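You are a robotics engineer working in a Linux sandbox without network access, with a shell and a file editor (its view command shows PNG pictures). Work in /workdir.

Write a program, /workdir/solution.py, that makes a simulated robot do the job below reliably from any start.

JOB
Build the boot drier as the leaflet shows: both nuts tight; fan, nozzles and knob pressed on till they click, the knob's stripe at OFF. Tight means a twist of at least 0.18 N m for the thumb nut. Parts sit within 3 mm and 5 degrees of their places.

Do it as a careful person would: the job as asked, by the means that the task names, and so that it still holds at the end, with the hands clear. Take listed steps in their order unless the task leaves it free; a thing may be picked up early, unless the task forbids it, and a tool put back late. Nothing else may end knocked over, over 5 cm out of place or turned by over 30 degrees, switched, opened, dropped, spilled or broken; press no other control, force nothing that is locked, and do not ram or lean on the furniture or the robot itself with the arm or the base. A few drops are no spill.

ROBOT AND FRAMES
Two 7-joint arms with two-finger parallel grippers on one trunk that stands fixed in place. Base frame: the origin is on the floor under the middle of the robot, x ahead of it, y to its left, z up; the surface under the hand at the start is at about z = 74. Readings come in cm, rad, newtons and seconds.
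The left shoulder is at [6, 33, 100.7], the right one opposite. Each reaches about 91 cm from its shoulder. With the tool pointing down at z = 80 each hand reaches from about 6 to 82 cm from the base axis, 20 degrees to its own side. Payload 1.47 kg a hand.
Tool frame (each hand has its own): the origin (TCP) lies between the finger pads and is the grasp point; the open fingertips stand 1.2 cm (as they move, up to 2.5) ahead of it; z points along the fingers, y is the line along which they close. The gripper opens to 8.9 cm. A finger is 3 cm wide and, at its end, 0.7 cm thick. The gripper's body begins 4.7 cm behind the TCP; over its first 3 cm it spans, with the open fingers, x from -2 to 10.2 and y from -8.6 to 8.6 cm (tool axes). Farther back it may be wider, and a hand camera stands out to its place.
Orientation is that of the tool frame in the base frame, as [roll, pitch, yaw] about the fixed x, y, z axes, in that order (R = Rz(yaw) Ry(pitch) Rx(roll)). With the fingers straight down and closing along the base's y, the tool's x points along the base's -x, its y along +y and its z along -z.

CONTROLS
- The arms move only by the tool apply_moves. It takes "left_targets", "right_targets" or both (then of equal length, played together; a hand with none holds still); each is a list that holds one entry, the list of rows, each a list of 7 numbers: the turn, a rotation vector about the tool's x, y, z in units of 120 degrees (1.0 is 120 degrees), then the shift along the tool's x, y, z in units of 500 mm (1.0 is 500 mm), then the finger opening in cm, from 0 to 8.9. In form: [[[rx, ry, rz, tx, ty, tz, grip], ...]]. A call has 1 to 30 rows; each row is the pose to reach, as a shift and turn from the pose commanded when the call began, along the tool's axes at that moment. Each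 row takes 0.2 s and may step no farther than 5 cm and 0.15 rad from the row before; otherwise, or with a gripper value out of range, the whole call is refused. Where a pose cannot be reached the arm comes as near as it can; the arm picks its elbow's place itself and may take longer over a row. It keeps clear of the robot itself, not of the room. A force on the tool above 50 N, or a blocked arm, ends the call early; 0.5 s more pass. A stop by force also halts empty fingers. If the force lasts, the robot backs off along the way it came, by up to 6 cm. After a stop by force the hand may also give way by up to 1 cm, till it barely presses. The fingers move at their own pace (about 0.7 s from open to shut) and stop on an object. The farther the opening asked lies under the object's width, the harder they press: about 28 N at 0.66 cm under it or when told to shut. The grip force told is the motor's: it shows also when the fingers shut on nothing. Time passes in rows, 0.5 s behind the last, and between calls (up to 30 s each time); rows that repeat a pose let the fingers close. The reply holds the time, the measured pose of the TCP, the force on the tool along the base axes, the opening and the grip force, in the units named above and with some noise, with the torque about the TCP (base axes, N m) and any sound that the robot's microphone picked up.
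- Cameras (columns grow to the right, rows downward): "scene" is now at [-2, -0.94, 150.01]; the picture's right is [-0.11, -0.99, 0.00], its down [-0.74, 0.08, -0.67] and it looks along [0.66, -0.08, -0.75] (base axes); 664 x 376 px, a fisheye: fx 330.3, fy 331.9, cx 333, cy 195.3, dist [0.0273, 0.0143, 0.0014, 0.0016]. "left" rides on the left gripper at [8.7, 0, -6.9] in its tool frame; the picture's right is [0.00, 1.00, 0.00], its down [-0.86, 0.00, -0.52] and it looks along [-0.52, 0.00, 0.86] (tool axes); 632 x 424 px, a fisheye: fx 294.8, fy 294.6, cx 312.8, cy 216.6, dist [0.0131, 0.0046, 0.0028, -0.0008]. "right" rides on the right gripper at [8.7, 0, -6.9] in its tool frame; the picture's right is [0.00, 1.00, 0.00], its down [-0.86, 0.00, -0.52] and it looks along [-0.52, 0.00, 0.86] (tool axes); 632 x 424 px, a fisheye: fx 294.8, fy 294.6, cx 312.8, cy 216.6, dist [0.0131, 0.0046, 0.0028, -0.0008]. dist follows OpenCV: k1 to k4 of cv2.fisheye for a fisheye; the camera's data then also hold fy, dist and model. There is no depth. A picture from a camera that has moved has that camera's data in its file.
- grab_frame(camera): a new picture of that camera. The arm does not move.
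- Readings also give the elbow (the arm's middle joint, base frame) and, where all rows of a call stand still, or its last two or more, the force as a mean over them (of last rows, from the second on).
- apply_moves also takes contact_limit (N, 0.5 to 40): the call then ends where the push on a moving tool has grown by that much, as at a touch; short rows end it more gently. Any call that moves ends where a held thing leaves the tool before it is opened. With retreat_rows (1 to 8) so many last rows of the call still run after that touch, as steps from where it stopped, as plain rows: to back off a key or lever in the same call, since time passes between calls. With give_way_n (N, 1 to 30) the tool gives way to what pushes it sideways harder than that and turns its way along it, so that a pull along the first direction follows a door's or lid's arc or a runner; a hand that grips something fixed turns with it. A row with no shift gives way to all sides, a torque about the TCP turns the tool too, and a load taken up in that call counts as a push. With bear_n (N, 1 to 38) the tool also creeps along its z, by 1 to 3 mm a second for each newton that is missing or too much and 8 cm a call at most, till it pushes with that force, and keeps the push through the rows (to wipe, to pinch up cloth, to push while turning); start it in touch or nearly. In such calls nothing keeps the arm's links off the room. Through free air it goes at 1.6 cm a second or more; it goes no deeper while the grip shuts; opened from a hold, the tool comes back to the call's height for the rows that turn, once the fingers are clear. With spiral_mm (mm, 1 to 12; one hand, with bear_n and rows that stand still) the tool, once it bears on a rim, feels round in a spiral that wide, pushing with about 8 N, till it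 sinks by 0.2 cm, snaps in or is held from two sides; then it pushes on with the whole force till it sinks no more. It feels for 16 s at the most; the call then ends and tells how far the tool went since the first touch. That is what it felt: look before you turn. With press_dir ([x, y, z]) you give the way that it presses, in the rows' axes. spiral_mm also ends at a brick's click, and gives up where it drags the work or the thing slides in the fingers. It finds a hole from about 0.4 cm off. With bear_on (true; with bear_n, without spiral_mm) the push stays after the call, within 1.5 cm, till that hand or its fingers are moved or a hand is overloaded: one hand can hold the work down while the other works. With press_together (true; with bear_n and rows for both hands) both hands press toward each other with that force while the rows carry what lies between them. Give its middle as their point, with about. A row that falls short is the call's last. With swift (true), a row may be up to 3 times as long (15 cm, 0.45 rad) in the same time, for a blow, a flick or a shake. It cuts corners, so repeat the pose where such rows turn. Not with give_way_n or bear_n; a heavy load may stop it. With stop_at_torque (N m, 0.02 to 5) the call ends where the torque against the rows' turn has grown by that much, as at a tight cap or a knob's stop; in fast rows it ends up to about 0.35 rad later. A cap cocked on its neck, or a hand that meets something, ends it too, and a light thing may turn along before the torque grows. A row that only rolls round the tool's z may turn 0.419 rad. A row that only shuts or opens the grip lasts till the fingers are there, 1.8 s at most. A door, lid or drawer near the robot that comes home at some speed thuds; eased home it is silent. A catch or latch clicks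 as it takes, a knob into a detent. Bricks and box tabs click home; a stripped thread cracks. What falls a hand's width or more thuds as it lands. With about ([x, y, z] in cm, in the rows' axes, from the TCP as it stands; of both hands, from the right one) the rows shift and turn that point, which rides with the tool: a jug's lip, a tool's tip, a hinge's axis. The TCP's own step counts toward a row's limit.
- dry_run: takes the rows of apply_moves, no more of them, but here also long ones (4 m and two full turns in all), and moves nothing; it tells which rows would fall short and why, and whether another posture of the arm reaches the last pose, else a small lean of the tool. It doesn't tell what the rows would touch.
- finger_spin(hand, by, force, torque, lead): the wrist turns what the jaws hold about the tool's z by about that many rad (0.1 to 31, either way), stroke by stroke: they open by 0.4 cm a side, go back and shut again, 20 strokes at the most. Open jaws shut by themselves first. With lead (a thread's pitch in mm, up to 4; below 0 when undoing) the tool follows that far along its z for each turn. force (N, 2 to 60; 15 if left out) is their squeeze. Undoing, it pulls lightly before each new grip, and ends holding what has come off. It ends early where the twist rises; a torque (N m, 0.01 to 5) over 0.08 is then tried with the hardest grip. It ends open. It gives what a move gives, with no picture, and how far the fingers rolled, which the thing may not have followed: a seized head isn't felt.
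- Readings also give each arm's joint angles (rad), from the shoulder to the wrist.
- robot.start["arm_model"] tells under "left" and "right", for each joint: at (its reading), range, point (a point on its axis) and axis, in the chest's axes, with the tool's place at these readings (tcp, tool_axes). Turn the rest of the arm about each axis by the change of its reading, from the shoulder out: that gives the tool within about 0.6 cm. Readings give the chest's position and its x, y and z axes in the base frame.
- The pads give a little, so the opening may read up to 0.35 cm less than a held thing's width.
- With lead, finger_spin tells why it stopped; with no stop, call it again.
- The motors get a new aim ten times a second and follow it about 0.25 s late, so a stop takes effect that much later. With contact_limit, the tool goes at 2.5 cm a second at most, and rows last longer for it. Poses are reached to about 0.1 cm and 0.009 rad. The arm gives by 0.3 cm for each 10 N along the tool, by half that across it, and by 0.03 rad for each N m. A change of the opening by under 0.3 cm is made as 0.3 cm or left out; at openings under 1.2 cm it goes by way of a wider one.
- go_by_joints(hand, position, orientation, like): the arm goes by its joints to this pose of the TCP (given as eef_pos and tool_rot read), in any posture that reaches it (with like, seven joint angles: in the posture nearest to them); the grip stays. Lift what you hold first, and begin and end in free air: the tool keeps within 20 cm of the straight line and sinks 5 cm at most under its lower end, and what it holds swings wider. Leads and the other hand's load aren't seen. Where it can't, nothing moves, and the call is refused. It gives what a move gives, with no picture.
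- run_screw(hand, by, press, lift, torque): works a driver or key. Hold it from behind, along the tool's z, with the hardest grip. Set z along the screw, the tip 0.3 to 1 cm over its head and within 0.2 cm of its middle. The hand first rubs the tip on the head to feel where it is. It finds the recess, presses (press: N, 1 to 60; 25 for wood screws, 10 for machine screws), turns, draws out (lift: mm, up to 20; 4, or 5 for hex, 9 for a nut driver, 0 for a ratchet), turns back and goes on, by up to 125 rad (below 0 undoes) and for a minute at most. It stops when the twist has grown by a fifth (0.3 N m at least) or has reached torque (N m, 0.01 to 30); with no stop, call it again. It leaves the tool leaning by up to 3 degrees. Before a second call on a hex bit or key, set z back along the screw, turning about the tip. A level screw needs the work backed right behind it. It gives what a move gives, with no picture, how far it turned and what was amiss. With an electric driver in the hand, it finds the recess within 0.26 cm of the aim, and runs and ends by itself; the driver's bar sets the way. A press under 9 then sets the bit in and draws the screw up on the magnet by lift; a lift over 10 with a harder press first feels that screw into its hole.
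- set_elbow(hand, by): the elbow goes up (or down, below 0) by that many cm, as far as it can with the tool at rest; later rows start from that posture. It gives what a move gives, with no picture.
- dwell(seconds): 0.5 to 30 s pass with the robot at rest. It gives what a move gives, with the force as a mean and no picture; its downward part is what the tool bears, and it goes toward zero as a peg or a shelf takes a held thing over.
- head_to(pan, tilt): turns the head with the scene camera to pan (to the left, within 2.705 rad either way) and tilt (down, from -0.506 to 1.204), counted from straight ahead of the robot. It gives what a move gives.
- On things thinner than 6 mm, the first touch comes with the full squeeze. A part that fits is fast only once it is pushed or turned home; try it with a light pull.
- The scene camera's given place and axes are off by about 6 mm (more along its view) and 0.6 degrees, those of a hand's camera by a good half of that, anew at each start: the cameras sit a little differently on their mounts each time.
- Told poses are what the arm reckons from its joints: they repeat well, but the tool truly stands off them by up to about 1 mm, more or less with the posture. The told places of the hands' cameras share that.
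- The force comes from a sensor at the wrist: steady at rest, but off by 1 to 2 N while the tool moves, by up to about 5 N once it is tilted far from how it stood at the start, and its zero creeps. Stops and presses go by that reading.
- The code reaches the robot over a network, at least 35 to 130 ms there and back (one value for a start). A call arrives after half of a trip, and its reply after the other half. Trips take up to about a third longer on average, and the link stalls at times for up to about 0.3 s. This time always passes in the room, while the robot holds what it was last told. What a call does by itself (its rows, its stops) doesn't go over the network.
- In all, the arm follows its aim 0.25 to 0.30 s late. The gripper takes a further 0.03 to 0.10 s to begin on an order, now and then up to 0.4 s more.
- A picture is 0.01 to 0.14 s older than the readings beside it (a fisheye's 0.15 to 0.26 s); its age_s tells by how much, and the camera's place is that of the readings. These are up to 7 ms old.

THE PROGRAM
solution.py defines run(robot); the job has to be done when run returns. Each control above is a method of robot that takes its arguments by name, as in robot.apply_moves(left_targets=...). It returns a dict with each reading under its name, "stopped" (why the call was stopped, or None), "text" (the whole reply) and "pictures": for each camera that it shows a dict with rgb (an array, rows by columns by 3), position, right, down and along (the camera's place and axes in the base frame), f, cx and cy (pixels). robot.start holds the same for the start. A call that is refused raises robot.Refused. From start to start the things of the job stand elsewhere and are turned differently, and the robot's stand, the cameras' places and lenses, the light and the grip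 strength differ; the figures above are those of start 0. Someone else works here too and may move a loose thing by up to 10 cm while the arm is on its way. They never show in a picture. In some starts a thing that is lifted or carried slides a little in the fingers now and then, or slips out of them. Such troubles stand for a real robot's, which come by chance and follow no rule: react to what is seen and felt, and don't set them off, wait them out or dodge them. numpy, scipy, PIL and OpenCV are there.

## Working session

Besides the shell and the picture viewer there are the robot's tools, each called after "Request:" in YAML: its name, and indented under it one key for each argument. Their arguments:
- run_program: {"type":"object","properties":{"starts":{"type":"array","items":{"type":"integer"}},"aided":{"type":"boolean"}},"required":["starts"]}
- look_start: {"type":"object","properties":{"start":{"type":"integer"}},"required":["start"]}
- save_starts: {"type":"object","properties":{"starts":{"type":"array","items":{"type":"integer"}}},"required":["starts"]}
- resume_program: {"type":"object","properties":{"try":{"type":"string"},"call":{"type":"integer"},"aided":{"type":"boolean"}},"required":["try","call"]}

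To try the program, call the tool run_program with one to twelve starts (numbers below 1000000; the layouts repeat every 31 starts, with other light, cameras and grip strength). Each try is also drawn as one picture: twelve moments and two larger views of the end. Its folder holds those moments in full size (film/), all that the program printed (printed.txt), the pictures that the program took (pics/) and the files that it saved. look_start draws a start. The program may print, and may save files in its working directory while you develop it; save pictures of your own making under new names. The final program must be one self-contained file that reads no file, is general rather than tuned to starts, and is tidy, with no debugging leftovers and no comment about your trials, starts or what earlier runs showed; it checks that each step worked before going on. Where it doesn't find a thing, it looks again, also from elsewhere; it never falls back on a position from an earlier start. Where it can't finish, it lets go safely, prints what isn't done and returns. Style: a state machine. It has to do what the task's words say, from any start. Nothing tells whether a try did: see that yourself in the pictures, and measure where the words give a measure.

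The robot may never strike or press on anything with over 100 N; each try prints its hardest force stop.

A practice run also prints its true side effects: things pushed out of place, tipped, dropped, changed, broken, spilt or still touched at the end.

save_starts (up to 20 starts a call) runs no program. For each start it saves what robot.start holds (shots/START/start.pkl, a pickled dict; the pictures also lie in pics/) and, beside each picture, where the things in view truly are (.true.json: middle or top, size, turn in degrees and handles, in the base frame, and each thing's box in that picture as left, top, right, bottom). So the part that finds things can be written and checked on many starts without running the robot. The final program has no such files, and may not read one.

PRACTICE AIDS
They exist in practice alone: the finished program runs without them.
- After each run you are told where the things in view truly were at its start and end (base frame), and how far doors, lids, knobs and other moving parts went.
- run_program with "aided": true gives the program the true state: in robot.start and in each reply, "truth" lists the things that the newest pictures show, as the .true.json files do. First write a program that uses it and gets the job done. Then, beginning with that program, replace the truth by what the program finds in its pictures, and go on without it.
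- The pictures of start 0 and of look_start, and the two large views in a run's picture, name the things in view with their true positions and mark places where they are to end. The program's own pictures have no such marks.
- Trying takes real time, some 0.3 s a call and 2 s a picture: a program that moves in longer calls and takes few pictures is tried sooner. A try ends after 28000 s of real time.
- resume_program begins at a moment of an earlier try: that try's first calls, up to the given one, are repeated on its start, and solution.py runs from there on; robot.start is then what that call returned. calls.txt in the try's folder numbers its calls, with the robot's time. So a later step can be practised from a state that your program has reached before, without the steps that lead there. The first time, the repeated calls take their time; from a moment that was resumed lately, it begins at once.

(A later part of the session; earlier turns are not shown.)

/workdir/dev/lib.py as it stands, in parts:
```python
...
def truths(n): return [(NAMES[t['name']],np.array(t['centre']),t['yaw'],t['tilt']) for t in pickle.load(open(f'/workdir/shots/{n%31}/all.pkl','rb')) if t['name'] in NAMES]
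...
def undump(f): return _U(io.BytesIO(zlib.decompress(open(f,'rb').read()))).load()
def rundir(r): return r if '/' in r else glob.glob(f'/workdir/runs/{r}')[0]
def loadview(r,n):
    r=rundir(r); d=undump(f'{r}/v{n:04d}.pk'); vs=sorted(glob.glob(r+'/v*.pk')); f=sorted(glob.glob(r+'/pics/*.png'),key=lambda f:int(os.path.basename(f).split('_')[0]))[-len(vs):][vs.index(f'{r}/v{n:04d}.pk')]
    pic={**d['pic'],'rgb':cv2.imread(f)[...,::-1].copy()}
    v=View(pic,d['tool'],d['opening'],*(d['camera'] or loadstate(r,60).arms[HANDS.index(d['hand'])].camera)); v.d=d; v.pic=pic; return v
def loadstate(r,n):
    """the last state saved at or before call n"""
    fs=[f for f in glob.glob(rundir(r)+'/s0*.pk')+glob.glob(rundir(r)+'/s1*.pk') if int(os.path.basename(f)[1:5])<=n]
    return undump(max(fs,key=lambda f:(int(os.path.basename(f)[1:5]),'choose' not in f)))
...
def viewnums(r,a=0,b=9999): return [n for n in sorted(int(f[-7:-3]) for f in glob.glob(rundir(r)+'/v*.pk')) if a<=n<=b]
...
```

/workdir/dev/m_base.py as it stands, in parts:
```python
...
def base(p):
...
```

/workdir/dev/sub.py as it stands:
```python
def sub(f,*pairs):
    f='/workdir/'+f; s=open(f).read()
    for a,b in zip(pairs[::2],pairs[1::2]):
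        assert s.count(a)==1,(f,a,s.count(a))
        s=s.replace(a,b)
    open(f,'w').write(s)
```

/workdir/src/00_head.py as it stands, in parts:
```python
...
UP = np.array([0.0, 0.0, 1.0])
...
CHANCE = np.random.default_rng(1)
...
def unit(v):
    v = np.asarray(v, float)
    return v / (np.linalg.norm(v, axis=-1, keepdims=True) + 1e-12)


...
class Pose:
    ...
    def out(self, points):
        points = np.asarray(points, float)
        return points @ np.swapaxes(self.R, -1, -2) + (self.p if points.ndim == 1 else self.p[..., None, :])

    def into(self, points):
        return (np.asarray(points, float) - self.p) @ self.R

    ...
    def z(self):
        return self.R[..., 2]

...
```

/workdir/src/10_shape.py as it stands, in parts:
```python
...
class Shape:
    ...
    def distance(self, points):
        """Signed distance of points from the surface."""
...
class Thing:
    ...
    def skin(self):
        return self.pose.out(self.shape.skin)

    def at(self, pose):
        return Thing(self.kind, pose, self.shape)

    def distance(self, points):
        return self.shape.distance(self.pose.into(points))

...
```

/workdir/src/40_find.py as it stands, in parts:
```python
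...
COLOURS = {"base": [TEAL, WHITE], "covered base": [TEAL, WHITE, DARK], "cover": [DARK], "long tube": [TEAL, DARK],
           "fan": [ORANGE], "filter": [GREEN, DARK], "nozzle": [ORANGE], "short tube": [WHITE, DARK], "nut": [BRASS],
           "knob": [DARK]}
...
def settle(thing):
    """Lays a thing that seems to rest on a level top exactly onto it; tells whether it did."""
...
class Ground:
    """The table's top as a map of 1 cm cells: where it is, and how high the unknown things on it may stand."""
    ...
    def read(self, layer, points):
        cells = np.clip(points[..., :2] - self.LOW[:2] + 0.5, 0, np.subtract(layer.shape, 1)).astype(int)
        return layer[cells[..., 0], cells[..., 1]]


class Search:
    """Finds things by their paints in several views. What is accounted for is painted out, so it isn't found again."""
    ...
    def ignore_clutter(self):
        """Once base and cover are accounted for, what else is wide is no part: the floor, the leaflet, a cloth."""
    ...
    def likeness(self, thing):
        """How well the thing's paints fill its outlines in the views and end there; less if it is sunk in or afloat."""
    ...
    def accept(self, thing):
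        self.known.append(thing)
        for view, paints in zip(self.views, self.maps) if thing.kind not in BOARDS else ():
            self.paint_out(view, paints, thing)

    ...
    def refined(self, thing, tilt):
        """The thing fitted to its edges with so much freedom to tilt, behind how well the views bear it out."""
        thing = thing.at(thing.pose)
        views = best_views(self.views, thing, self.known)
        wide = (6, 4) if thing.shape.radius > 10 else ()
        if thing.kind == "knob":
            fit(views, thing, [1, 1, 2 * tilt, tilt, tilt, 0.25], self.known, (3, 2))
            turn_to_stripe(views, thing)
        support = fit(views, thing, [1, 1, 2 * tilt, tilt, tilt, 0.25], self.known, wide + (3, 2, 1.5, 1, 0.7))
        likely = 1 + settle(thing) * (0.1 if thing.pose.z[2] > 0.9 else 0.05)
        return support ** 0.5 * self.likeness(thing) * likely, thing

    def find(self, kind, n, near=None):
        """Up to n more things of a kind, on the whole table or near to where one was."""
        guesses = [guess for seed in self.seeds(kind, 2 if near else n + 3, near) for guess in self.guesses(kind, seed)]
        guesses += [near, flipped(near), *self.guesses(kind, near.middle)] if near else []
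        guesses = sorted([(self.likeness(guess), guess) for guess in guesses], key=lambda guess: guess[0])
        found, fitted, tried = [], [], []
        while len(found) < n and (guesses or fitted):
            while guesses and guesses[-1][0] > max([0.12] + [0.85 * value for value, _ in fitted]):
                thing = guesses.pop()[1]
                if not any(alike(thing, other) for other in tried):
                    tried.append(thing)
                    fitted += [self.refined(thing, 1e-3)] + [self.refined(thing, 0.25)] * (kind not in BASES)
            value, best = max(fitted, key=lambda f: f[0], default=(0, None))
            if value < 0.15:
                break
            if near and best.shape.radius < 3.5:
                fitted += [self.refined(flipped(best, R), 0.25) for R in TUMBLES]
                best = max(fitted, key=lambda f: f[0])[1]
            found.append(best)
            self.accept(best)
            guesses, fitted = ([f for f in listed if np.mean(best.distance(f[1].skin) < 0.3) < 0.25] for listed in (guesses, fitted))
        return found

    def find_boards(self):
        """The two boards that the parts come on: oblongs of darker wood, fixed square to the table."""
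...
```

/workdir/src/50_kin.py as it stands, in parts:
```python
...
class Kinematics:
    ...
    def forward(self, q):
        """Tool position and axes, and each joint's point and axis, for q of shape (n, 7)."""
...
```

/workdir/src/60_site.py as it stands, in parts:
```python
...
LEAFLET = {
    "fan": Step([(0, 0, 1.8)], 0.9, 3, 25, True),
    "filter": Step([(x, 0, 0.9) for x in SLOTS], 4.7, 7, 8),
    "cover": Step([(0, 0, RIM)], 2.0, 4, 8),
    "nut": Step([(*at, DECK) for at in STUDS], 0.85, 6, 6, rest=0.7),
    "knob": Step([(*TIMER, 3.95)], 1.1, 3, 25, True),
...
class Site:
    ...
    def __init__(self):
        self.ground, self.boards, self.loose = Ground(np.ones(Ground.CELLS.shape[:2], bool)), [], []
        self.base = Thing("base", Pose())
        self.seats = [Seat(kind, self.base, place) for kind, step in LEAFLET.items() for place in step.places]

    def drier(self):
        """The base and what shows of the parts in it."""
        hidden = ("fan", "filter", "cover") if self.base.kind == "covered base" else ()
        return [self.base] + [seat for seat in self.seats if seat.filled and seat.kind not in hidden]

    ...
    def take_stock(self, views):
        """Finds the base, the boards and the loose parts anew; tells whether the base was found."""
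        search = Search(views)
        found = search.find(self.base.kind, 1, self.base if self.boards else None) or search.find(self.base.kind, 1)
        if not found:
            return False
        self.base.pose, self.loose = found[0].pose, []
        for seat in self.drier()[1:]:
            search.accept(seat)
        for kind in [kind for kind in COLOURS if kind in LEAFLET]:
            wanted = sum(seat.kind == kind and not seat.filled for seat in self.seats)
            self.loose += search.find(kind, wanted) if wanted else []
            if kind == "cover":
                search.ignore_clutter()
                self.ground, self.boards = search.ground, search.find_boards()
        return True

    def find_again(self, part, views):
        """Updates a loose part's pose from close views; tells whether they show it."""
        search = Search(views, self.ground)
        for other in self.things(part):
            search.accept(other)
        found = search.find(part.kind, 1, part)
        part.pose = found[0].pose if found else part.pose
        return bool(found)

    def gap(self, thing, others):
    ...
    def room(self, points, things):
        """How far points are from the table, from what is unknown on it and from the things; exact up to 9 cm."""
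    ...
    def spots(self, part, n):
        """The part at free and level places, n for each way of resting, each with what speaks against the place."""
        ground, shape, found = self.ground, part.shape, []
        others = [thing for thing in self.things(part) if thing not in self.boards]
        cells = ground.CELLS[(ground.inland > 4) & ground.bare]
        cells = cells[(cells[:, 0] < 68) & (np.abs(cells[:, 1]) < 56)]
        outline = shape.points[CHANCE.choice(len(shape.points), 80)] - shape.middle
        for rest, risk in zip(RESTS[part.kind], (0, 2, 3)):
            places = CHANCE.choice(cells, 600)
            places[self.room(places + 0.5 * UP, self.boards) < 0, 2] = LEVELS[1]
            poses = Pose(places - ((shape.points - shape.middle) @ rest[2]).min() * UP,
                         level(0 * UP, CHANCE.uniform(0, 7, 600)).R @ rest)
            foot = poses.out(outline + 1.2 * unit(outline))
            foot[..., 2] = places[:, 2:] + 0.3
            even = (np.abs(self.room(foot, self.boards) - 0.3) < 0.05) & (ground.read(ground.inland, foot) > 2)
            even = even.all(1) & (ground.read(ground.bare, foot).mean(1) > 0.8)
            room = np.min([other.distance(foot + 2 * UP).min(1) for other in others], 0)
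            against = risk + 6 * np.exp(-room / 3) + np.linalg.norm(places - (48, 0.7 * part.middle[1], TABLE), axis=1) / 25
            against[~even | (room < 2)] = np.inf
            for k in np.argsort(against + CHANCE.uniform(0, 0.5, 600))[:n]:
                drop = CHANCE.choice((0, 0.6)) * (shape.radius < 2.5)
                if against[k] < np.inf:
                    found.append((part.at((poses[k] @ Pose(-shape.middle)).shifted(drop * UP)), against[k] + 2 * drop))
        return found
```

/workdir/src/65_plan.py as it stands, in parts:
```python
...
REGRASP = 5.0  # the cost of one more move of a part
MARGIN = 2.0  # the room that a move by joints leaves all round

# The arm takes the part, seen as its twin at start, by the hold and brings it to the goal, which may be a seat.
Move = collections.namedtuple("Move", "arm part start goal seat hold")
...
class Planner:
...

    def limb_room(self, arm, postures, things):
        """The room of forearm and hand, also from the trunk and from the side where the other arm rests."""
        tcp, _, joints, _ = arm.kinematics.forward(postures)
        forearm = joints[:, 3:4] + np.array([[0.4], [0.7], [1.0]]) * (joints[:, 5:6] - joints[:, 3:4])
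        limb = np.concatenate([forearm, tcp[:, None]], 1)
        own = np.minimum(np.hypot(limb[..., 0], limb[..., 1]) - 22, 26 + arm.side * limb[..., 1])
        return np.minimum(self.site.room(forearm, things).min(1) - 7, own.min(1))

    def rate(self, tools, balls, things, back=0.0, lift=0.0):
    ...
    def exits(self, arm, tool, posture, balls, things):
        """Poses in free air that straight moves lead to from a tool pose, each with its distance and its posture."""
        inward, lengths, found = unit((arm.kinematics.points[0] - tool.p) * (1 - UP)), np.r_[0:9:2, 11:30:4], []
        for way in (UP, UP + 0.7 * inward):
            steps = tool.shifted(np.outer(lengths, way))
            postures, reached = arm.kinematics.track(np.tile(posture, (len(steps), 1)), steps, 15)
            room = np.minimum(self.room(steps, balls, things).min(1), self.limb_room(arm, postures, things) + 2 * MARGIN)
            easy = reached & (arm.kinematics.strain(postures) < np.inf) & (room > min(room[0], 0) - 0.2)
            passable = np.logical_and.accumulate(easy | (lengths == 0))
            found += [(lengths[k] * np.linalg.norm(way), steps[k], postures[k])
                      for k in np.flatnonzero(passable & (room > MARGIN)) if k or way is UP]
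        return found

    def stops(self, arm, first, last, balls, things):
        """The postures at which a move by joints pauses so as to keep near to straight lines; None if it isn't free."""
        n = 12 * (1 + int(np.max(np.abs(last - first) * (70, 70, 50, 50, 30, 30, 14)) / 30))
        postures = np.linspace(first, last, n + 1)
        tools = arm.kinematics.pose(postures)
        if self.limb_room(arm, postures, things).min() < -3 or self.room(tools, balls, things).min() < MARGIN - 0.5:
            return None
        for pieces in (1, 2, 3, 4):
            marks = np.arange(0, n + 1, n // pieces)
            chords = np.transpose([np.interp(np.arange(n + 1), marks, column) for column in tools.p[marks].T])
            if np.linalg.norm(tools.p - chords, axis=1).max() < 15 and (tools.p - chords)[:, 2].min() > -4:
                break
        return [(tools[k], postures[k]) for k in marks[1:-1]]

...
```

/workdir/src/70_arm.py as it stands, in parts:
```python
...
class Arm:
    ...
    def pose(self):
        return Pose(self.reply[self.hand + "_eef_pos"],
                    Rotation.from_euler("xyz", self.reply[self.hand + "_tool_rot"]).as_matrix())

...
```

View /workdir/pics/a.png

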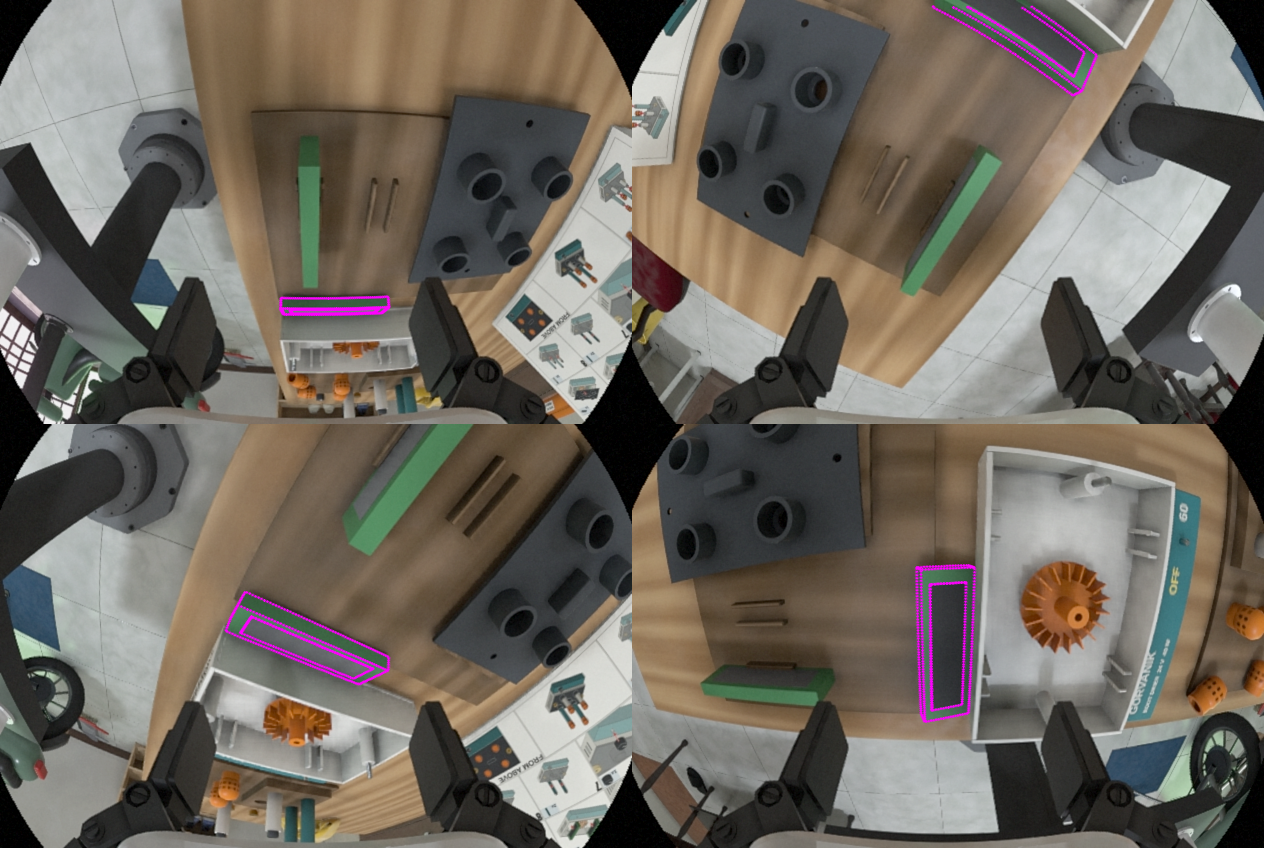

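```bash
cd /workdir; sed -n '1,94p' src/10_shape.py; python3 - <<'E'
exec(open('dev/lib.py').read())
r=rundir('018_start8')
j=undump(glob.glob(r+'/s0127_pick.pk')[0]); m=j.move; th=m.part.at(m.goal); print(th.middle, j.site.boards[1].pose.p, np.degrees(j.site.boards[1].pose.yaw))
foot=th.skin.copy(); foot[:,2]=75.2
print(np.sort(j.site.room(foot,j.site.boards))[:10]); print(j.site.boards[1].pose.into(th.middle))
print(j.site.boards[1].shape.distance(np.array([[x,4,1.2] for x in np.arange(-13.4,-10,.1)])))
E
```

```text
# What a surface or a pixel can look like. GLOW is orange or brass so bright that they can't be told apart.
PAINTS = WOOD, PALE, ORANGE, BRASS, GLOW, TEAL, GREEN, WHITE, GREY, DARK, NONE = range(11)


def spread(length, pitch):
    """Evenly spaced shares of a length, about a pitch apart, as a column."""
    n = max(1, round(length / pitch))
    return (np.arange(n)[:, None] + 0.5) / n


class Shape:
    """A solid of boxes and turned bodies, with points on its skin and the edges that a camera can see on it.

    A box is (paint, x, y, half x, half y, bottom, top), a turned body (paint, x, y, [(radius, z), ...]),
    and a ring (x, y, radius, z, facing) is the rim of a hole in a face that looks up (1) or down (-1).
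    A vague body is a turned one that takes up room but has no edges of its own, such as a wreath of blades.
    """

    def __init__(self, boxes=(), turned=(), rings=(), vague=(), pitch=0.3):
        self.boxes = np.array([(x, y, (a + b) / 2, hx, hy, (b - a) / 2)
                               for _, x, y, hx, hy, a, b in boxes]).reshape(-1, 6)
        cones = np.array([(x, y, r, a, s, b, paint) for paint, x, y, line in [*turned, *vague]
                          for (r, a), (s, b) in zip(line, line[1:]) if b > a]).reshape(-1, 7)
        x, y, r, a, s, b = cones.T[:6]
        self.cones = cones[:len(cones) - len(vague)]
        self.rods = np.stack([x, y, (a + b) / 2, np.minimum(r, s), np.maximum(r, s), (b - a) / 2], 1)
        self.pitch, self.runs, self.patches, self.pieces = pitch, [], [], []
        for (paint, *_), box in zip(boxes, self.boxes):
            self.add_box(paint, box[:3], box[3:])
            self.pieces.append((paint, np.concatenate([run[0] for run in self.runs[-12:]])))
        for body in [*turned, *vague]:
            paint, x, y, line = body
            self.add_turned(paint, x, y, np.array([(0, line[0][1]), *line, (0, line[-1][1])], float))
            self.pieces.append((paint, np.concatenate([run[0] for run in self.runs[-len(line):]])))
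            if body in vague:
                del self.runs[-len(line):]
        for x, y, r, z, facing in rings:
            self.add_circle(NONE, x, y, r, z, (0, facing), (0, facing))
        self.points, self.along, self.face_a, self.face_b, self.paint = map(np.concatenate, zip(*self.runs))
        self.sharp = ((self.face_a * self.face_b).sum(1) < 0.6) | (self.paint == NONE)
        self.middle = (self.points.min(0) + self.points.max(0)) / 2
        self.radius = np.linalg.norm(self.points - self.middle, axis=1).max()
        self.skin = np.concatenate(self.patches + [self.points[::2]])

    def probes(self):
        """Points about the middle: on the skin, with weights above 0, and just clear of it, with weights below 0."""
        inner = CHANCE.choice(self.skin, 100)
        outer = CHANCE.choice(self.skin, 2000) + 1.2 * unit(CHANCE.normal(size=(2000, 3)))
        outer = outer[self.distance(outer) > 0.9][:100]
        return np.vstack([inner, outer]) - self.middle, np.r_[np.full(100, 0.01), np.full(len(outer), -0.5 / len(outer))]

    def add_run(self, paint, *columns):
        n = len(columns[0])
        self.runs.append([np.broadcast_to(c, (n, 3)) for c in columns] + [np.full(n, paint)])

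    def add_box(self, paint, middle, half):
        for k, side in itertools.product(range(3), (-1, 1)):
            along, a, b = np.roll(np.eye(3), -k, axis=0) * [[1], [side], [1]]
            for c in (b, -b):
                shares = 2 * spread(2 * half[k], self.pitch) - 1
                self.add_run(paint, middle + (a + c + shares * along) * half, along, a, c)
            s, t = (2 * spread(2 * half @ e, 4 * self.pitch) - 1 for e in (along, b))
            self.patches.append((middle + (a + s[:, None] * along + t * b) * half).reshape(-1, 3))

    def add_turned(self, paint, x, y, line):
        normals = unit(np.diff(line, axis=0))[:, ::-1] * [1, -1]
        for (r, z), below, above in zip(line[1:-1], normals, normals[1:]):
            self.add_circle(paint, x, y, r, z, below, above)
        for a, b in zip(line, line[1:]):
            for r, z in a + (b - a) * spread(np.linalg.norm(b - a), 4 * self.pitch):
                t = circle(max(3, round(1.6 * r / self.pitch)))
                self.patches.append((x, y, z) + r * np.stack([np.cos(t), np.sin(t), 0 * t], 1))

    def add_circle(self, paint, x, y, r, z, below, above):
        t = circle(max(16, round(2 * np.pi * r / self.pitch)))
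        out = np.stack([np.cos(t), np.sin(t), 0 * t], 1)
        self.add_run(paint, (x, y, z) + r * out, np.cross(UP, out),
                     below[0] * out + below[1] * UP, above[0] * out + above[1] * UP)

    def distance(self, points):
        """Signed distance of points from the surface."""
        x, y, z = np.moveaxis(points, -1, 0)
        best = np.full(x.shape, np.inf)
        for cx, cy, cz, hx, hy, hz in self.boxes:
            a, b, c = np.abs(x - cx) - hx, np.abs(y - cy) - hy, np.abs(z - cz) - hz
            beyond = np.sqrt(np.maximum(a, 0) ** 2 + np.maximum(b, 0) ** 2 + np.maximum(c, 0) ** 2)
            best = np.minimum(best, beyond + np.minimum(np.maximum(np.maximum(a, b), c), 0))
        for cx, cy, cz, _, r, hz in self.rods:
            a, c = np.sqrt((x - cx) ** 2 + (y - cy) ** 2) - r, np.abs(z - cz) - hz
            beyond = np.sqrt(np.maximum(a, 0) ** 2 + np.maximum(c, 0) ** 2)
            best = np.minimum(best, beyond + np.minimum(np.maximum(a, c), 0))
        return best

[41.   31.   81.95] [52.55 30.81 74.  ] 0.23977388686682075
[-0.14 -0.14 -0.14 -0.14 -0.14 -0.14 -0.14 -0.14 -0.14 -0.14]
[-11.55   0.24   7.95]
[ 0.3   0.3   0.3   0.3   0.3   0.3   0.25  0.15  0.05 -0.05 -0.15 -0.05  0.05  0.15  0.25  0.3   0.3   0.3   0.3   0.3   0.3   0.3   0.3   0.3   0.25  0.15  0.05 -0.05
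 -0.15 -0.05  0.05  0.15  0.25  0.3 ]
```

```bash
cd /workdir; python3 - <<'E'
exec(open('dev/sub.py').read())
sub('src/60_site.py','''            foot = poses.out(outline + 1.2 * unit(outline))
''','''            foot = poses.out(outline)
            foot += CHANCE.uniform(0.3, 1.8, (len(outline), 1)) * unit((foot - places[:, None]) * (1 - UP))
''','''            against[~even | (room < 2)] = np.inf
''','''            against += 5 * np.exp(-ground.read(ground.inland, places) / (2 + shape.radius))
            against[~even | (room < 2)] = np.inf
''','''        self.ground, self.boards, self.loose = Ground(np.ones(Ground.CELLS.shape[:2], bool)), [], []
''','''        self.ground, self.boards, self.loose = Ground(np.ones(Ground.CELLS.shape[:2], bool)), [], []
        self.ghosts = []  # what looked like a part from afar, but not from close by
''','''        part.pose = found[0].pose if found else part.pose
        return bool(found)
''','''        if found:
            part.pose = found[0].pose
        else:
            self.ghosts.append(part)
        return bool(found)
''')
sub('src/40_find.py','''        likely = 1 + settle(thing) * (0.1 if thing.pose.z[2] > 0.9 else 0.05)
        return support ** 0.5 * self.likeness(thing) * likely, thing
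''','''        likely = 1 + settle(thing) * (0.1 if thing.pose.z[2] > 0.9 else 0.05)
        likely *= 1 if self.ground.read(self.ground.top, thing.middle) else 0.5
        return np.interp(support, (0.2, 0.42, 0.8), (0, 0.65, 0.9)) * self.likeness(thing) * likely, thing
''')
sub('src/65_plan.py','''    def limb_room(self, arm, postures, things):
        """The room of forearm and hand, also from the trunk and from the side where the other arm rests."""
        tcp, _, joints, _ = arm.kinematics.forward(postures)
        forearm = joints[:, 3:4] + np.array([[0.4], [0.7], [1.0]]) * (joints[:, 5:6] - joints[:, 3:4])
        limb = np.concatenate([forearm, tcp[:, None]], 1)
        own = np.minimum(np.hypot(limb[..., 0], limb[..., 1]) - 22, 26 + arm.side * limb[..., 1])
        return np.minimum(self.site.room(forearm, things).min(1) - 7, own.min(1))
''','''    def limb_room(self, arm, postures, things, slack=0.0):
        """The forearm's room; with so much slack also that from the trunk and from where the other arm rests."""
        tcp, _, joints, axes = arm.kinematics.forward(postures)
        forearm = joints[:, 5:6] + FOREARM @ np.stack([unit(joints[:, 3] - joints[:, 5]), axes[:, 5]], 1)
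        limb = np.stack([forearm[:, -1], joints[:, 5], tcp], 1)
        own = np.minimum(np.hypot(limb[..., 0], limb[..., 1]) - 22, 26 + arm.side * limb[..., 1])
        return np.minimum(self.site.room(forearm, things).min(1) - 6, own.min(1) + slack)
''','''MARGIN = 2.0  # the room that a move by joints leaves all round
''','''MARGIN = 2.0  # the room that a move by joints leaves all round
FOREARM = np.array([(0, -4), (0, 4), (7, -4), (7, 4), (14, 0), (21, 0)])  # points back from the wrist and across it
''','''            room = np.minimum(self.room(steps, balls, things).min(1), self.limb_room(arm, postures, things) + 2 * MARGIN)
''','''            room = np.minimum(self.room(steps, balls, things).min(1), self.limb_room(arm, postures, things, 3) + 1)
''','''            found += [(lengths[k] * np.linalg.norm(way), steps[k], postures[k])
''','''            brink = np.maximum(10 - self.site.ground.read(self.site.ground.inland, steps.p), 0) * bool(arm.load)
            found += [(lengths[k] * np.linalg.norm(way) + 8 * brink[k], steps[k], postures[k])
''','''"""Poses in free air that straight moves lead to from a tool pose, each with its distance and its posture."""''',
'''"""The cost, pose and posture of each place in free air that a straight move leads to from a tool pose."""''',
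'''        if self.limb_room(arm, postures, things).min() < -3 or self.room(tools, balls, things).min() < MARGIN - 0.5:
''','''        if min(self.limb_room(arm, postures, things, 3).min() + 1, self.room(tools, balls, things).min()) < MARGIN - 0.5:
''')
E
grep -n "def sub" -A12 dev/sub.py | head -20; grep -h "confirm.*False" runs/018*/log.txt runs/016*/log.txt | grep -v "nut \[ 77\|short tube \[ *3[12]" | cut -c1-180; grep -h "find_again" runs/018*/log.txt runs/016*/log.txt | python3 -c "
import sys,re
for l in sys.stdin:
    m=re.search(r'moved \[(.*?)\].*err \[(.*?)\]',l)
    if m and max(abs(float(x)) for x in m[1].split())>1 and max(abs(float(x)) for x in m[2].split())<1: print(l.strip()[:150])"
```

```text
1:def sub(f,*pairs):
2-    f='/workdir/'+f; s=open(f).read()
3-    for a,b in zip(pairs[::2],pairs[1::2]):
4-        assert s.count(a)==1,(f,a,s.count(a))
5-        s=s.replace(a,b)
6-    open(f,'w').write(s)
    confirm [0.0s] False sup [0.0, 0.0] moved [0. 0. 0.] covered base [49.98 11.4  78.25] tilt 0.0 yaw -173.0 | err [0.08 0.1 ] true tilt 0 yaw -173.0
find_again [2.9s] True moved [ 5.32 14.84  0.  ] short tube [ 73.1  -50.96  75.39] tilt 90.0 yaw 0.1 | err [ 0.   -0.06 -0.01] true tilt 90 yaw -180.0
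find_again [6.6s] True moved [ 3.67 14.33 -1.55] short tube [ 73.04 -51.02  75.39] tilt 90.0 yaw -179.0 | err [-0.06 -0.12 -0.01] true tilt 90 yaw -18
find_again [4.0s] True moved [ 5.95 14.91  0.  ] short tube [ 73.1  -50.97  75.39] tilt 90.0 yaw 0.2 | err [-0.   -0.07 -0.01] true tilt 90 yaw -180.0
find_again [5.4s] True moved [ 3.09  6.39 -0.76] short tube [ 45.94 -15.99  79.1 ] tilt 0.0 yaw -169.4 | err [-0.06 -0.09  0.  ] true tilt 0 yaw -156.
find_again [1.7s] True moved [ 0.29 -1.69 -1.7 ] short tube [ 73.08 -50.95  75.39] tilt 90.0 yaw 0.3 | err [-0.02 -0.05 -0.01] true tilt 90 yaw -180.0
find_again [1.6s] True moved [-1.32 -0.37  0.  ] nozzle [ 34.82 -10.15  76.7 ] tilt 90.0 yaw -162.7 | err [ 0.02  0.05 -0.  ] true tilt 90 yaw -163.0
find_again [0.8s] True moved [1.69 0.76 0.  ] nozzle [ 61.54 -28.1   76.7 ] tilt 90.0 yaw 20.1 | err [ 0.04  0.1  -0.  ] true tilt 90 yaw 20.0
find_again [2.2s] True moved [ 0.25  1.03 -0.56] nozzle [41.72 -2.71 76.14] tilt 70.4 yaw -76.8 | err [ 0.02 -0.01 -0.16] true tilt 70 yaw 57.0
find_again [2.0s] True moved [-1.89  0.15 -0.  ] nozzle [ 54.7  -18.26  76.7 ] tilt 90.0 yaw -4.8 | err [ 0.    0.04 -0.  ] true tilt 90 yaw 174.0
```

```bash
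cd /workdir; cat > dev/seatlike.py <<'E'
exec(open('/workdir/dev/lib.py').read())
for r in sorted(glob.glob('/workdir/runs/01[68]_*')):
    for f in sorted(glob.glob(r+'/s*_survey.pk'))[1:5]:
        n=int(os.path.basename(f)[1:5]); nxt=min([int(os.path.basename(g)[1:5]) for g in glob.glob(r+'/s[01]*.pk') if int(os.path.basename(g)[1:5])>n]+[9999])
        if nxt==9999: continue
        j=loadstate(r,nxt); V=[loadview(r,k) for k in viewnums(r,n+1,nxt)]
        if len(V)<6: continue
        s=Search(V); s.accept(j.site.base); out=[]
        hidden=("fan","filter","cover") if j.site.base.kind=="covered base" else ()
        for seat in j.site.seats:
            if seat.kind in hidden or (not hidden and seat.kind not in('fan','filter')): continue
            v=s.likeness(seat); out.append(f"{seat.kind[:2]}{'+' if seat.filled else '-'}{v:.2f}")
            if seat.filled: s.accept(seat)
        print(r[14:],n,' '.join(out))
E
python3 dev/seatlike.py
```

```text
016_start1 88 fa+0.75 fi-0.00 fi+0.56
016_start1 203 nu-0.00 nu-0.00 kn-0.00 lo-0.00 lo-0.00 sh-0.00 sh-0.02 no-0.00 no-0.00 no-0.04 no-0.00
016_start12 331 nu+0.62 nu+0.60 kn+0.05 lo+0.62 lo+0.63 sh+0.18 sh+0.14 no-0.00 no-0.00 no-0.00 no-0.00
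016_start12 424 nu+0.49 nu+0.71 kn+0.05 lo+0.49 lo+0.42 sh+0.15 sh+0.18 no-0.71 no+0.88 no-0.00 no-0.00
016_start17 349 nu+0.70 nu+0.76 kn+0.05 lo+0.55 lo+0.48 sh+0.09 sh+0.03 no-0.00 no-0.00 no-0.00 no+0.85
016_start2 405 nu+0.67 nu+0.66 kn+0.06 lo+0.52 lo+0.47 sh+0.02 sh+0.15 no+0.80 no+0.76 no+0.83 no-0.00
018_start0 69 fa+0.81 fi-0.00 fi-0.00
018_start0 313 nu+0.80 nu-0.00 kn-0.00 lo-0.00 lo-0.03 sh-0.01 sh-0.01 no-0.00 no-0.00 no-0.00 no-0.00
018_start0 399 nu+0.74 nu+0.73 kn+0.08 lo-0.00 lo-0.00 sh-0.00 sh-0.01 no-0.00 no-0.00 no-0.00 no-0.00
018_start0 498 nu+0.63 nu+0.68 kn+0.07 lo+0.67 lo+0.62 sh+0.18 sh-0.00 no-0.03 no-0.00 no-0.00 no-0.00
018_start15 59 fa+0.79 fi-0.00 fi-0.00
018_start15 104 fa+0.80 fi-0.00 fi-0.00
018_start15 161 fa+0.81 fi+0.65 fi-0.00
018_start15 196 fa+0.79 fi+0.66 fi-0.00
018_start18 70 fa+0.80 fi-0.00 fi-0.00
018_start18 114 fa+0.81 fi-0.00 fi-0.00
018_start18 176 fa+0.77 fi+0.64 fi-0.00
018_start18 202 fa+0.77 fi+0.56 fi-0.00
018_start19 70 fa+0.80 fi-0.00 fi-0.00
018_start20 78 fa+0.78 fi-0.00 fi-0.00
018_start20 222 nu+0.69 nu+0.68 kn-0.00 lo-0.00 lo-0.00 sh-0.00 sh-0.00 no-0.00 no-0.00 no-0.00 no-0.00
018_start20 284 nu+0.68 nu+0.71 kn+0.06 lo-0.00 lo-0.00 sh-0.00 sh-0.00 no-0.00 no-0.00 no-0.00 no-0.00
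018_start27 250 nu+0.68 nu+0.73 kn+0.06 lo-0.00 lo-0.02 sh-0.03 sh-0.01 no-0.01 no-0.00 no-0.00 no-0.00
018_start29 50 fa+0.77 fi-0.00 fi-0.00
018_start8 73 fa+0.78 fi-0.00 fi-0.00
018_start8 146 fa+0.79 fi+0.60 fi-0.00
018_start8 171 fa+0.78 fi+0.55 fi-0.00
018_start8 197 fa+0.77 fi+0.55 fi-0.00
```

```bash
cd /workdir; sed -i 's/s=Search(V); s.accept(j.site.base); out=\[\]/s=Search(V); s.known.append(j.site.base); out=[]/; s/            if seat.filled: s.accept(seat)//' dev/seatlike.py; python3 dev/seatlike.py | grep -v "fa+"
```

```text
016_start1 203 nu-0.00 nu-0.00 kn-0.01 lo-0.10 lo-0.15 sh-0.09 sh-0.08 no-0.00 no-0.00 no-0.02 no-0.00
016_start12 331 nu+0.58 nu+0.53 kn+0.49 lo+0.47 lo+0.46 sh+0.34 sh+0.30 no-0.00 no-0.00 no-0.00 no-0.00
016_start12 424 nu+0.48 nu+0.69 kn+0.50 lo+0.36 lo+0.30 sh+0.33 sh+0.35 no-0.34 no+0.44 no-0.00 no-0.00
016_start17 349 nu+0.64 nu+0.72 kn+0.45 lo+0.43 lo+0.42 sh+0.29 sh+0.18 no-0.00 no-0.00 no-0.00 no+0.42
016_start2 405 nu+0.65 nu+0.63 kn+0.47 lo+0.39 lo+0.36 sh+0.13 sh+0.28 no+0.40 no+0.38 no+0.42 no-0.00
018_start0 313 nu+0.78 nu-0.00 kn-0.01 lo-0.17 lo-0.18 sh-0.07 sh-0.07 no-0.00 no-0.00 no-0.00 no-0.00
018_start0 399 nu+0.73 nu+0.71 kn+0.59 lo-0.17 lo-0.17 sh-0.07 sh-0.09 no-0.00 no-0.00 no-0.00 no-0.00
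018_start0 498 nu+0.60 nu+0.63 kn+0.54 lo+0.52 lo+0.47 sh+0.34 sh-0.06 no-0.01 no-0.00 no-0.00 no-0.00
018_start20 222 nu+0.63 nu+0.65 kn-0.05 lo-0.07 lo-0.12 sh-0.10 sh-0.10 no-0.00 no-0.00 no-0.00 no-0.00
018_start20 284 nu+0.61 nu+0.69 kn+0.53 lo-0.08 lo-0.11 sh-0.11 sh-0.06 no-0.00 no-0.00 no-0.00 no-0.00
018_start27 250 nu+0.65 nu+0.69 kn+0.47 lo-0.11 lo-0.15 sh-0.07 sh-0.05 no-0.01 no-0.00 no-0.00 no-0.00
```

```bash
cd /workdir; python3 - <<'E'
exec(open('dev/sub.py').read())
sub('src/60_site.py','''        """Finds the base, the boards and the loose parts anew; tells whether the base was found."""
''','''        """Finds the base, what is still in it, the boards and the loose parts anew; tells whether it found the base."""
''','''        for seat in self.drier()[1:]:
            search.accept(seat)
        for kind in [kind for kind in COLOURS if kind in LEAFLET]:
            wanted = sum(seat.kind == kind and not seat.filled for seat in self.seats)
            self.loose += search.find(kind, wanted) if wanted else []
            if kind == "cover":
                search.ignore_clutter()
                self.ground, self.boards = search.ground, search.find_boards()
        return True
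''','''        for seat in self.drier()[1:]:
            if COLOURS[seat.kind][0] not in (WHITE, DARK) and search.likeness(seat) < 0.15:
                seat.filled = seat.done = False
            else:
                search.accept(seat)
        for kind in [kind for kind in COLOURS if kind in LEAFLET]:
            wanted = sum(seat.kind == kind and not seat.filled for seat in self.seats)
            found = search.find(kind, wanted, avoid=self.ghosts) if wanted else []
            self.loose += found
            if len(found) < wanted:
                self.ghosts = [ghost for ghost in self.ghosts if ghost.kind != kind]
            if kind == "cover":
                search.ignore_clutter()
                self.ground, self.boards = search.ground, search.find_boards()
        return True
''')
sub('src/40_find.py','''    def find(self, kind, n, near=None):
        """Up to n more things of a kind, on the whole table or near to where one was."""
''','''    def find(self, kind, n, near=None, avoid=()):
        """Up to n more things of a kind, on the whole table or near to where one was, but none like those to avoid."""
''','''            value, best = max(fitted, key=lambda f: f[0], default=(0, None))
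''','''            fitted = [f for f in fitted if not any(other.kind == kind and overlap(other, f[1]) for other in avoid)]
            value, best = max(fitted, key=lambda f: f[0], default=(0, None))
''')
E
python3 - <<'E'
exec(open('/workdir/dev/lib.py').read())
r=rundir('018_start20')
print([t for t in truths(20) if 'tube' in t[0]])
for f in sorted(glob.glob(r+'/s*_survey.pk')): print(f)
E
grep "        short tube\|^== survey" runs/018_start20/log.txt | cut -c1-140; grep "short tube" runs/018_start20/log.txt | grep "find_again\|build_in\|set_aside" | cut -c1-170
```

```text
[('long tube', array([ 74. , -30.5,  82.5]), -90.0, 0), ('long tube', array([ 74. , -23.5,  82.5]), -90.0, 0), ('short tube', array([ 68. , -14.7,  77.7]), 178.0, 60), ('short tube', array([ 73.1, -50.9,  75.4]), -180.0, 90)]
/workdir/runs/018_start20/s0000_survey.pk
/workdir/runs/018_start20/s0078_survey.pk
/workdir/runs/018_start20/s0222_survey.pk
/workdir/runs/018_start20/s0284_survey.pk
== survey #0 0s cpu 1 wall 0
        short tube [ 73.01 -50.89  75.39] tilt 90.0 yaw 0.3 | err [-0.09  0.01 -0.01] true tilt 90 yaw -180.0
        short tube [ 68.06 -14.77  77.62] tilt 60.8 yaw -32.0 | err [ 0.06 -0.07 -0.08] true tilt 60 yaw 178.0
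== survey #78 164s cpu 87 wall 606
        short tube [ 73.09 -50.87  75.39] tilt 90.0 yaw 0.2 | err [-0.01  0.03 -0.01] true tilt 90 yaw -180.0
        short tube [ 45.95 -15.93  79.1 ] tilt 0.0 yaw 29.9 | err [-0.05 -0.03  0.  ] true tilt 0 yaw -156.0
== survey #222 592s cpu 168 wall 1794
        short tube [ 73.01 -50.92  75.39] tilt 90.0 yaw -179.8 | err [-0.09 -0.02 -0.01] true tilt 90 yaw -180.0
        short tube [ 45.97 -15.99  79.1 ] tilt 0.0 yaw -2.0 | err [-0.03 -0.09  0.  ] true tilt 0 yaw -156.0
== survey #284 867s cpu 205 wall 2510
        short tube [ 73.06 -50.91  75.39] tilt 90.0 yaw 0.2 | err [-0.04 -0.01 -0.01] true tilt 90 yaw -180.0
        short tube [ 72.79 -49.26  77.09] tilt 90.0 yaw -179.0 | err [-0.31  1.64  1.69] true tilt 90 yaw -180.0
    find_again [2.0s] True moved [-0.03  0.01  0.15] short tube [ 68.03 -14.76  77.77] tilt 60.3 yaw -32.3 | err [ 0.03 -0.06  0.07] true tilt 60 yaw 178.0
    set_aside [12.8s] short tube right tool tilt 15/45 from [ 67.84 -19.18  75.25] to [ 46. -16.  74.] spot tilt 0 width 2.78 open 4.0 holdcost 0.6 hold p [1.19 0.   6.79
    find_again [3.0s] True moved [ -5.27 -14.9   -0.  ] short tube [ 67.78 -65.81  75.39] tilt 90.0 yaw 84.7 | err [ -5.32 -14.91  -0.01] true tilt 90 yaw -180.0
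    find_again [2.9s] True moved [ 5.32 14.84  0.  ] short tube [ 73.1  -50.96  75.39] tilt 90.0 yaw 0.1 | err [ 0.   -0.06 -0.01] true tilt 90 yaw -180.0
    find_again [3.8s] True moved [ -3.73 -14.39   1.55] short tube [ 69.38 -65.35  76.94] tilt 100.7 yaw 177.1 | err [ -3.72 -14.45   1.54] true tilt 90 yaw -180.0
    find_again [6.6s] True moved [ 3.67 14.33 -1.55] short tube [ 73.04 -51.02  75.39] tilt 90.0 yaw -179.0 | err [-0.06 -0.12 -0.01] true tilt 90 yaw -180.0
    find_again [3.6s] True moved [ -5.9  -14.86   0.  ] short tube [ 67.14 -65.88  75.39] tilt 90.0 yaw -167.1 | err [ -5.96 -14.98  -0.01] true tilt 90 yaw -180.0
    find_again [4.0s] True moved [ 5.95 14.91  0.  ] short tube [ 73.1  -50.97  75.39] tilt 90.0 yaw 0.2 | err [-0.   -0.07 -0.01] true tilt 90 yaw -180.0
    find_again [4.1s] True moved [ -8.22 -14.7    0.9 ] short tube [ 64.88 -65.67  76.29] tilt 90.0 yaw 89.6 | err [ -8.22 -14.77   0.89] true tilt 90 yaw -180.0
    find_again [6.7s] True moved [-2.36 -2.84  2.81] short tube [ 62.52 -68.51  79.1 ] tilt 180.0 yaw 127.3 | err [-10.58 -17.61   3.7 ] true tilt 90 yaw -180.0
    find_again [5.3s] True moved [-19.94   1.25   0.81] short tube [ 42.58 -67.26  79.91] tilt 18.7 yaw 17.5 | err [-30.52 -16.36   4.51] true tilt 90 yaw -180.0
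    find_again [7.7s] True moved [-1.77 12.18  0.09] short tube [ 40.81 -55.08  80.  ] tilt 180.0 yaw 12.8 | err [-32.29  -4.18   4.6 ] true tilt 90 yaw -180.0
    find_again [7.2s] True moved [ 0.07 12.78 -4.61] short tube [ 40.88 -42.3   75.39] tilt 90.0 yaw 178.5 | err [ -5.12 -26.4   -3.71] true tilt 0 yaw -156.0
    find_again [6.5s] True moved [ 0.39  7.26 -0.  ] short tube [ 41.27 -35.05  75.39] tilt 90.0 yaw -2.2 | err [ -4.73 -19.15  -3.71] true tilt 0 yaw -156.0
    find_again [7.5s] True moved [ 0.04  6.19 -0.  ] short tube [ 41.31 -28.86  75.39] tilt 90.0 yaw 1.2 | err [ -4.69 -12.96  -3.71] true tilt 0 yaw -156.0
    find_again [11.2s] True moved [  0.04 -10.89  -0.  ] short tube [ 41.35 -39.75  75.39] tilt 90.0 yaw 179.0 | err [ -4.65 -23.85  -3.71] true tilt 0 yaw -156.0
    find_again [8.8s] True moved [-0.04  6.75  0.  ] short tube [ 41.3  -33.    75.39] tilt 90.0 yaw 179.8 | err [ -4.7  -17.1   -3.71] true tilt 0 yaw -156.0
    find_again [8.1s] True moved [0.02 6.7  0.  ] short tube [ 41.33 -26.3   75.39] tilt 90.0 yaw 0.5 | err [ -4.67 -10.4   -3.71] true tilt 0 yaw -156.0
    find_again [9.4s] True moved [1.52 3.91 4.47] short tube [ 42.85 -22.39  79.86] tilt 153.9 yaw 13.4 | err [-3.15 -6.49  0.76] true tilt 0 yaw -156.0
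    find_again [5.4s] True moved [ 3.09  6.39 -0.76] short tube [ 45.94 -15.99  79.1 ] tilt 0.0 yaw -169.4 | err [-0.06 -0.09  0.  ] true tilt 0 yaw -156.0
    find_again [5.9s] True moved [0.02 0.07 0.  ] short tube [ 45.96 -15.93  79.1 ] tilt 0.0 yaw 156.7 | err [-0.04 -0.03  0.  ] true tilt 0 yaw -156.0
    find_again [1.7s] True moved [ 0.29 -1.69 -1.7 ] short tube [ 73.08 -50.95  75.39] tilt 90.0 yaw 0.3 | err [-0.02 -0.05 -0.01] true tilt 90 yaw -180.0
    build_in [1.7s] short tube right tool tilt 0/0 from [ 45.96 -15.93  74.  ] to [54.32 -0.99 80.06] SEAT width 2.78 open 4.0 holdcost 0.0 hold p [-0.    0.    8.18]
    build_in [0.8s] short tube right tool tilt 0/90 from [ 73.06 -45.85  75.39] to [64.39 -1.06 80.05] SEAT width 2.78 open 4.0 holdcost 0.6 hold p [2.08 0.   7.2 ]
```

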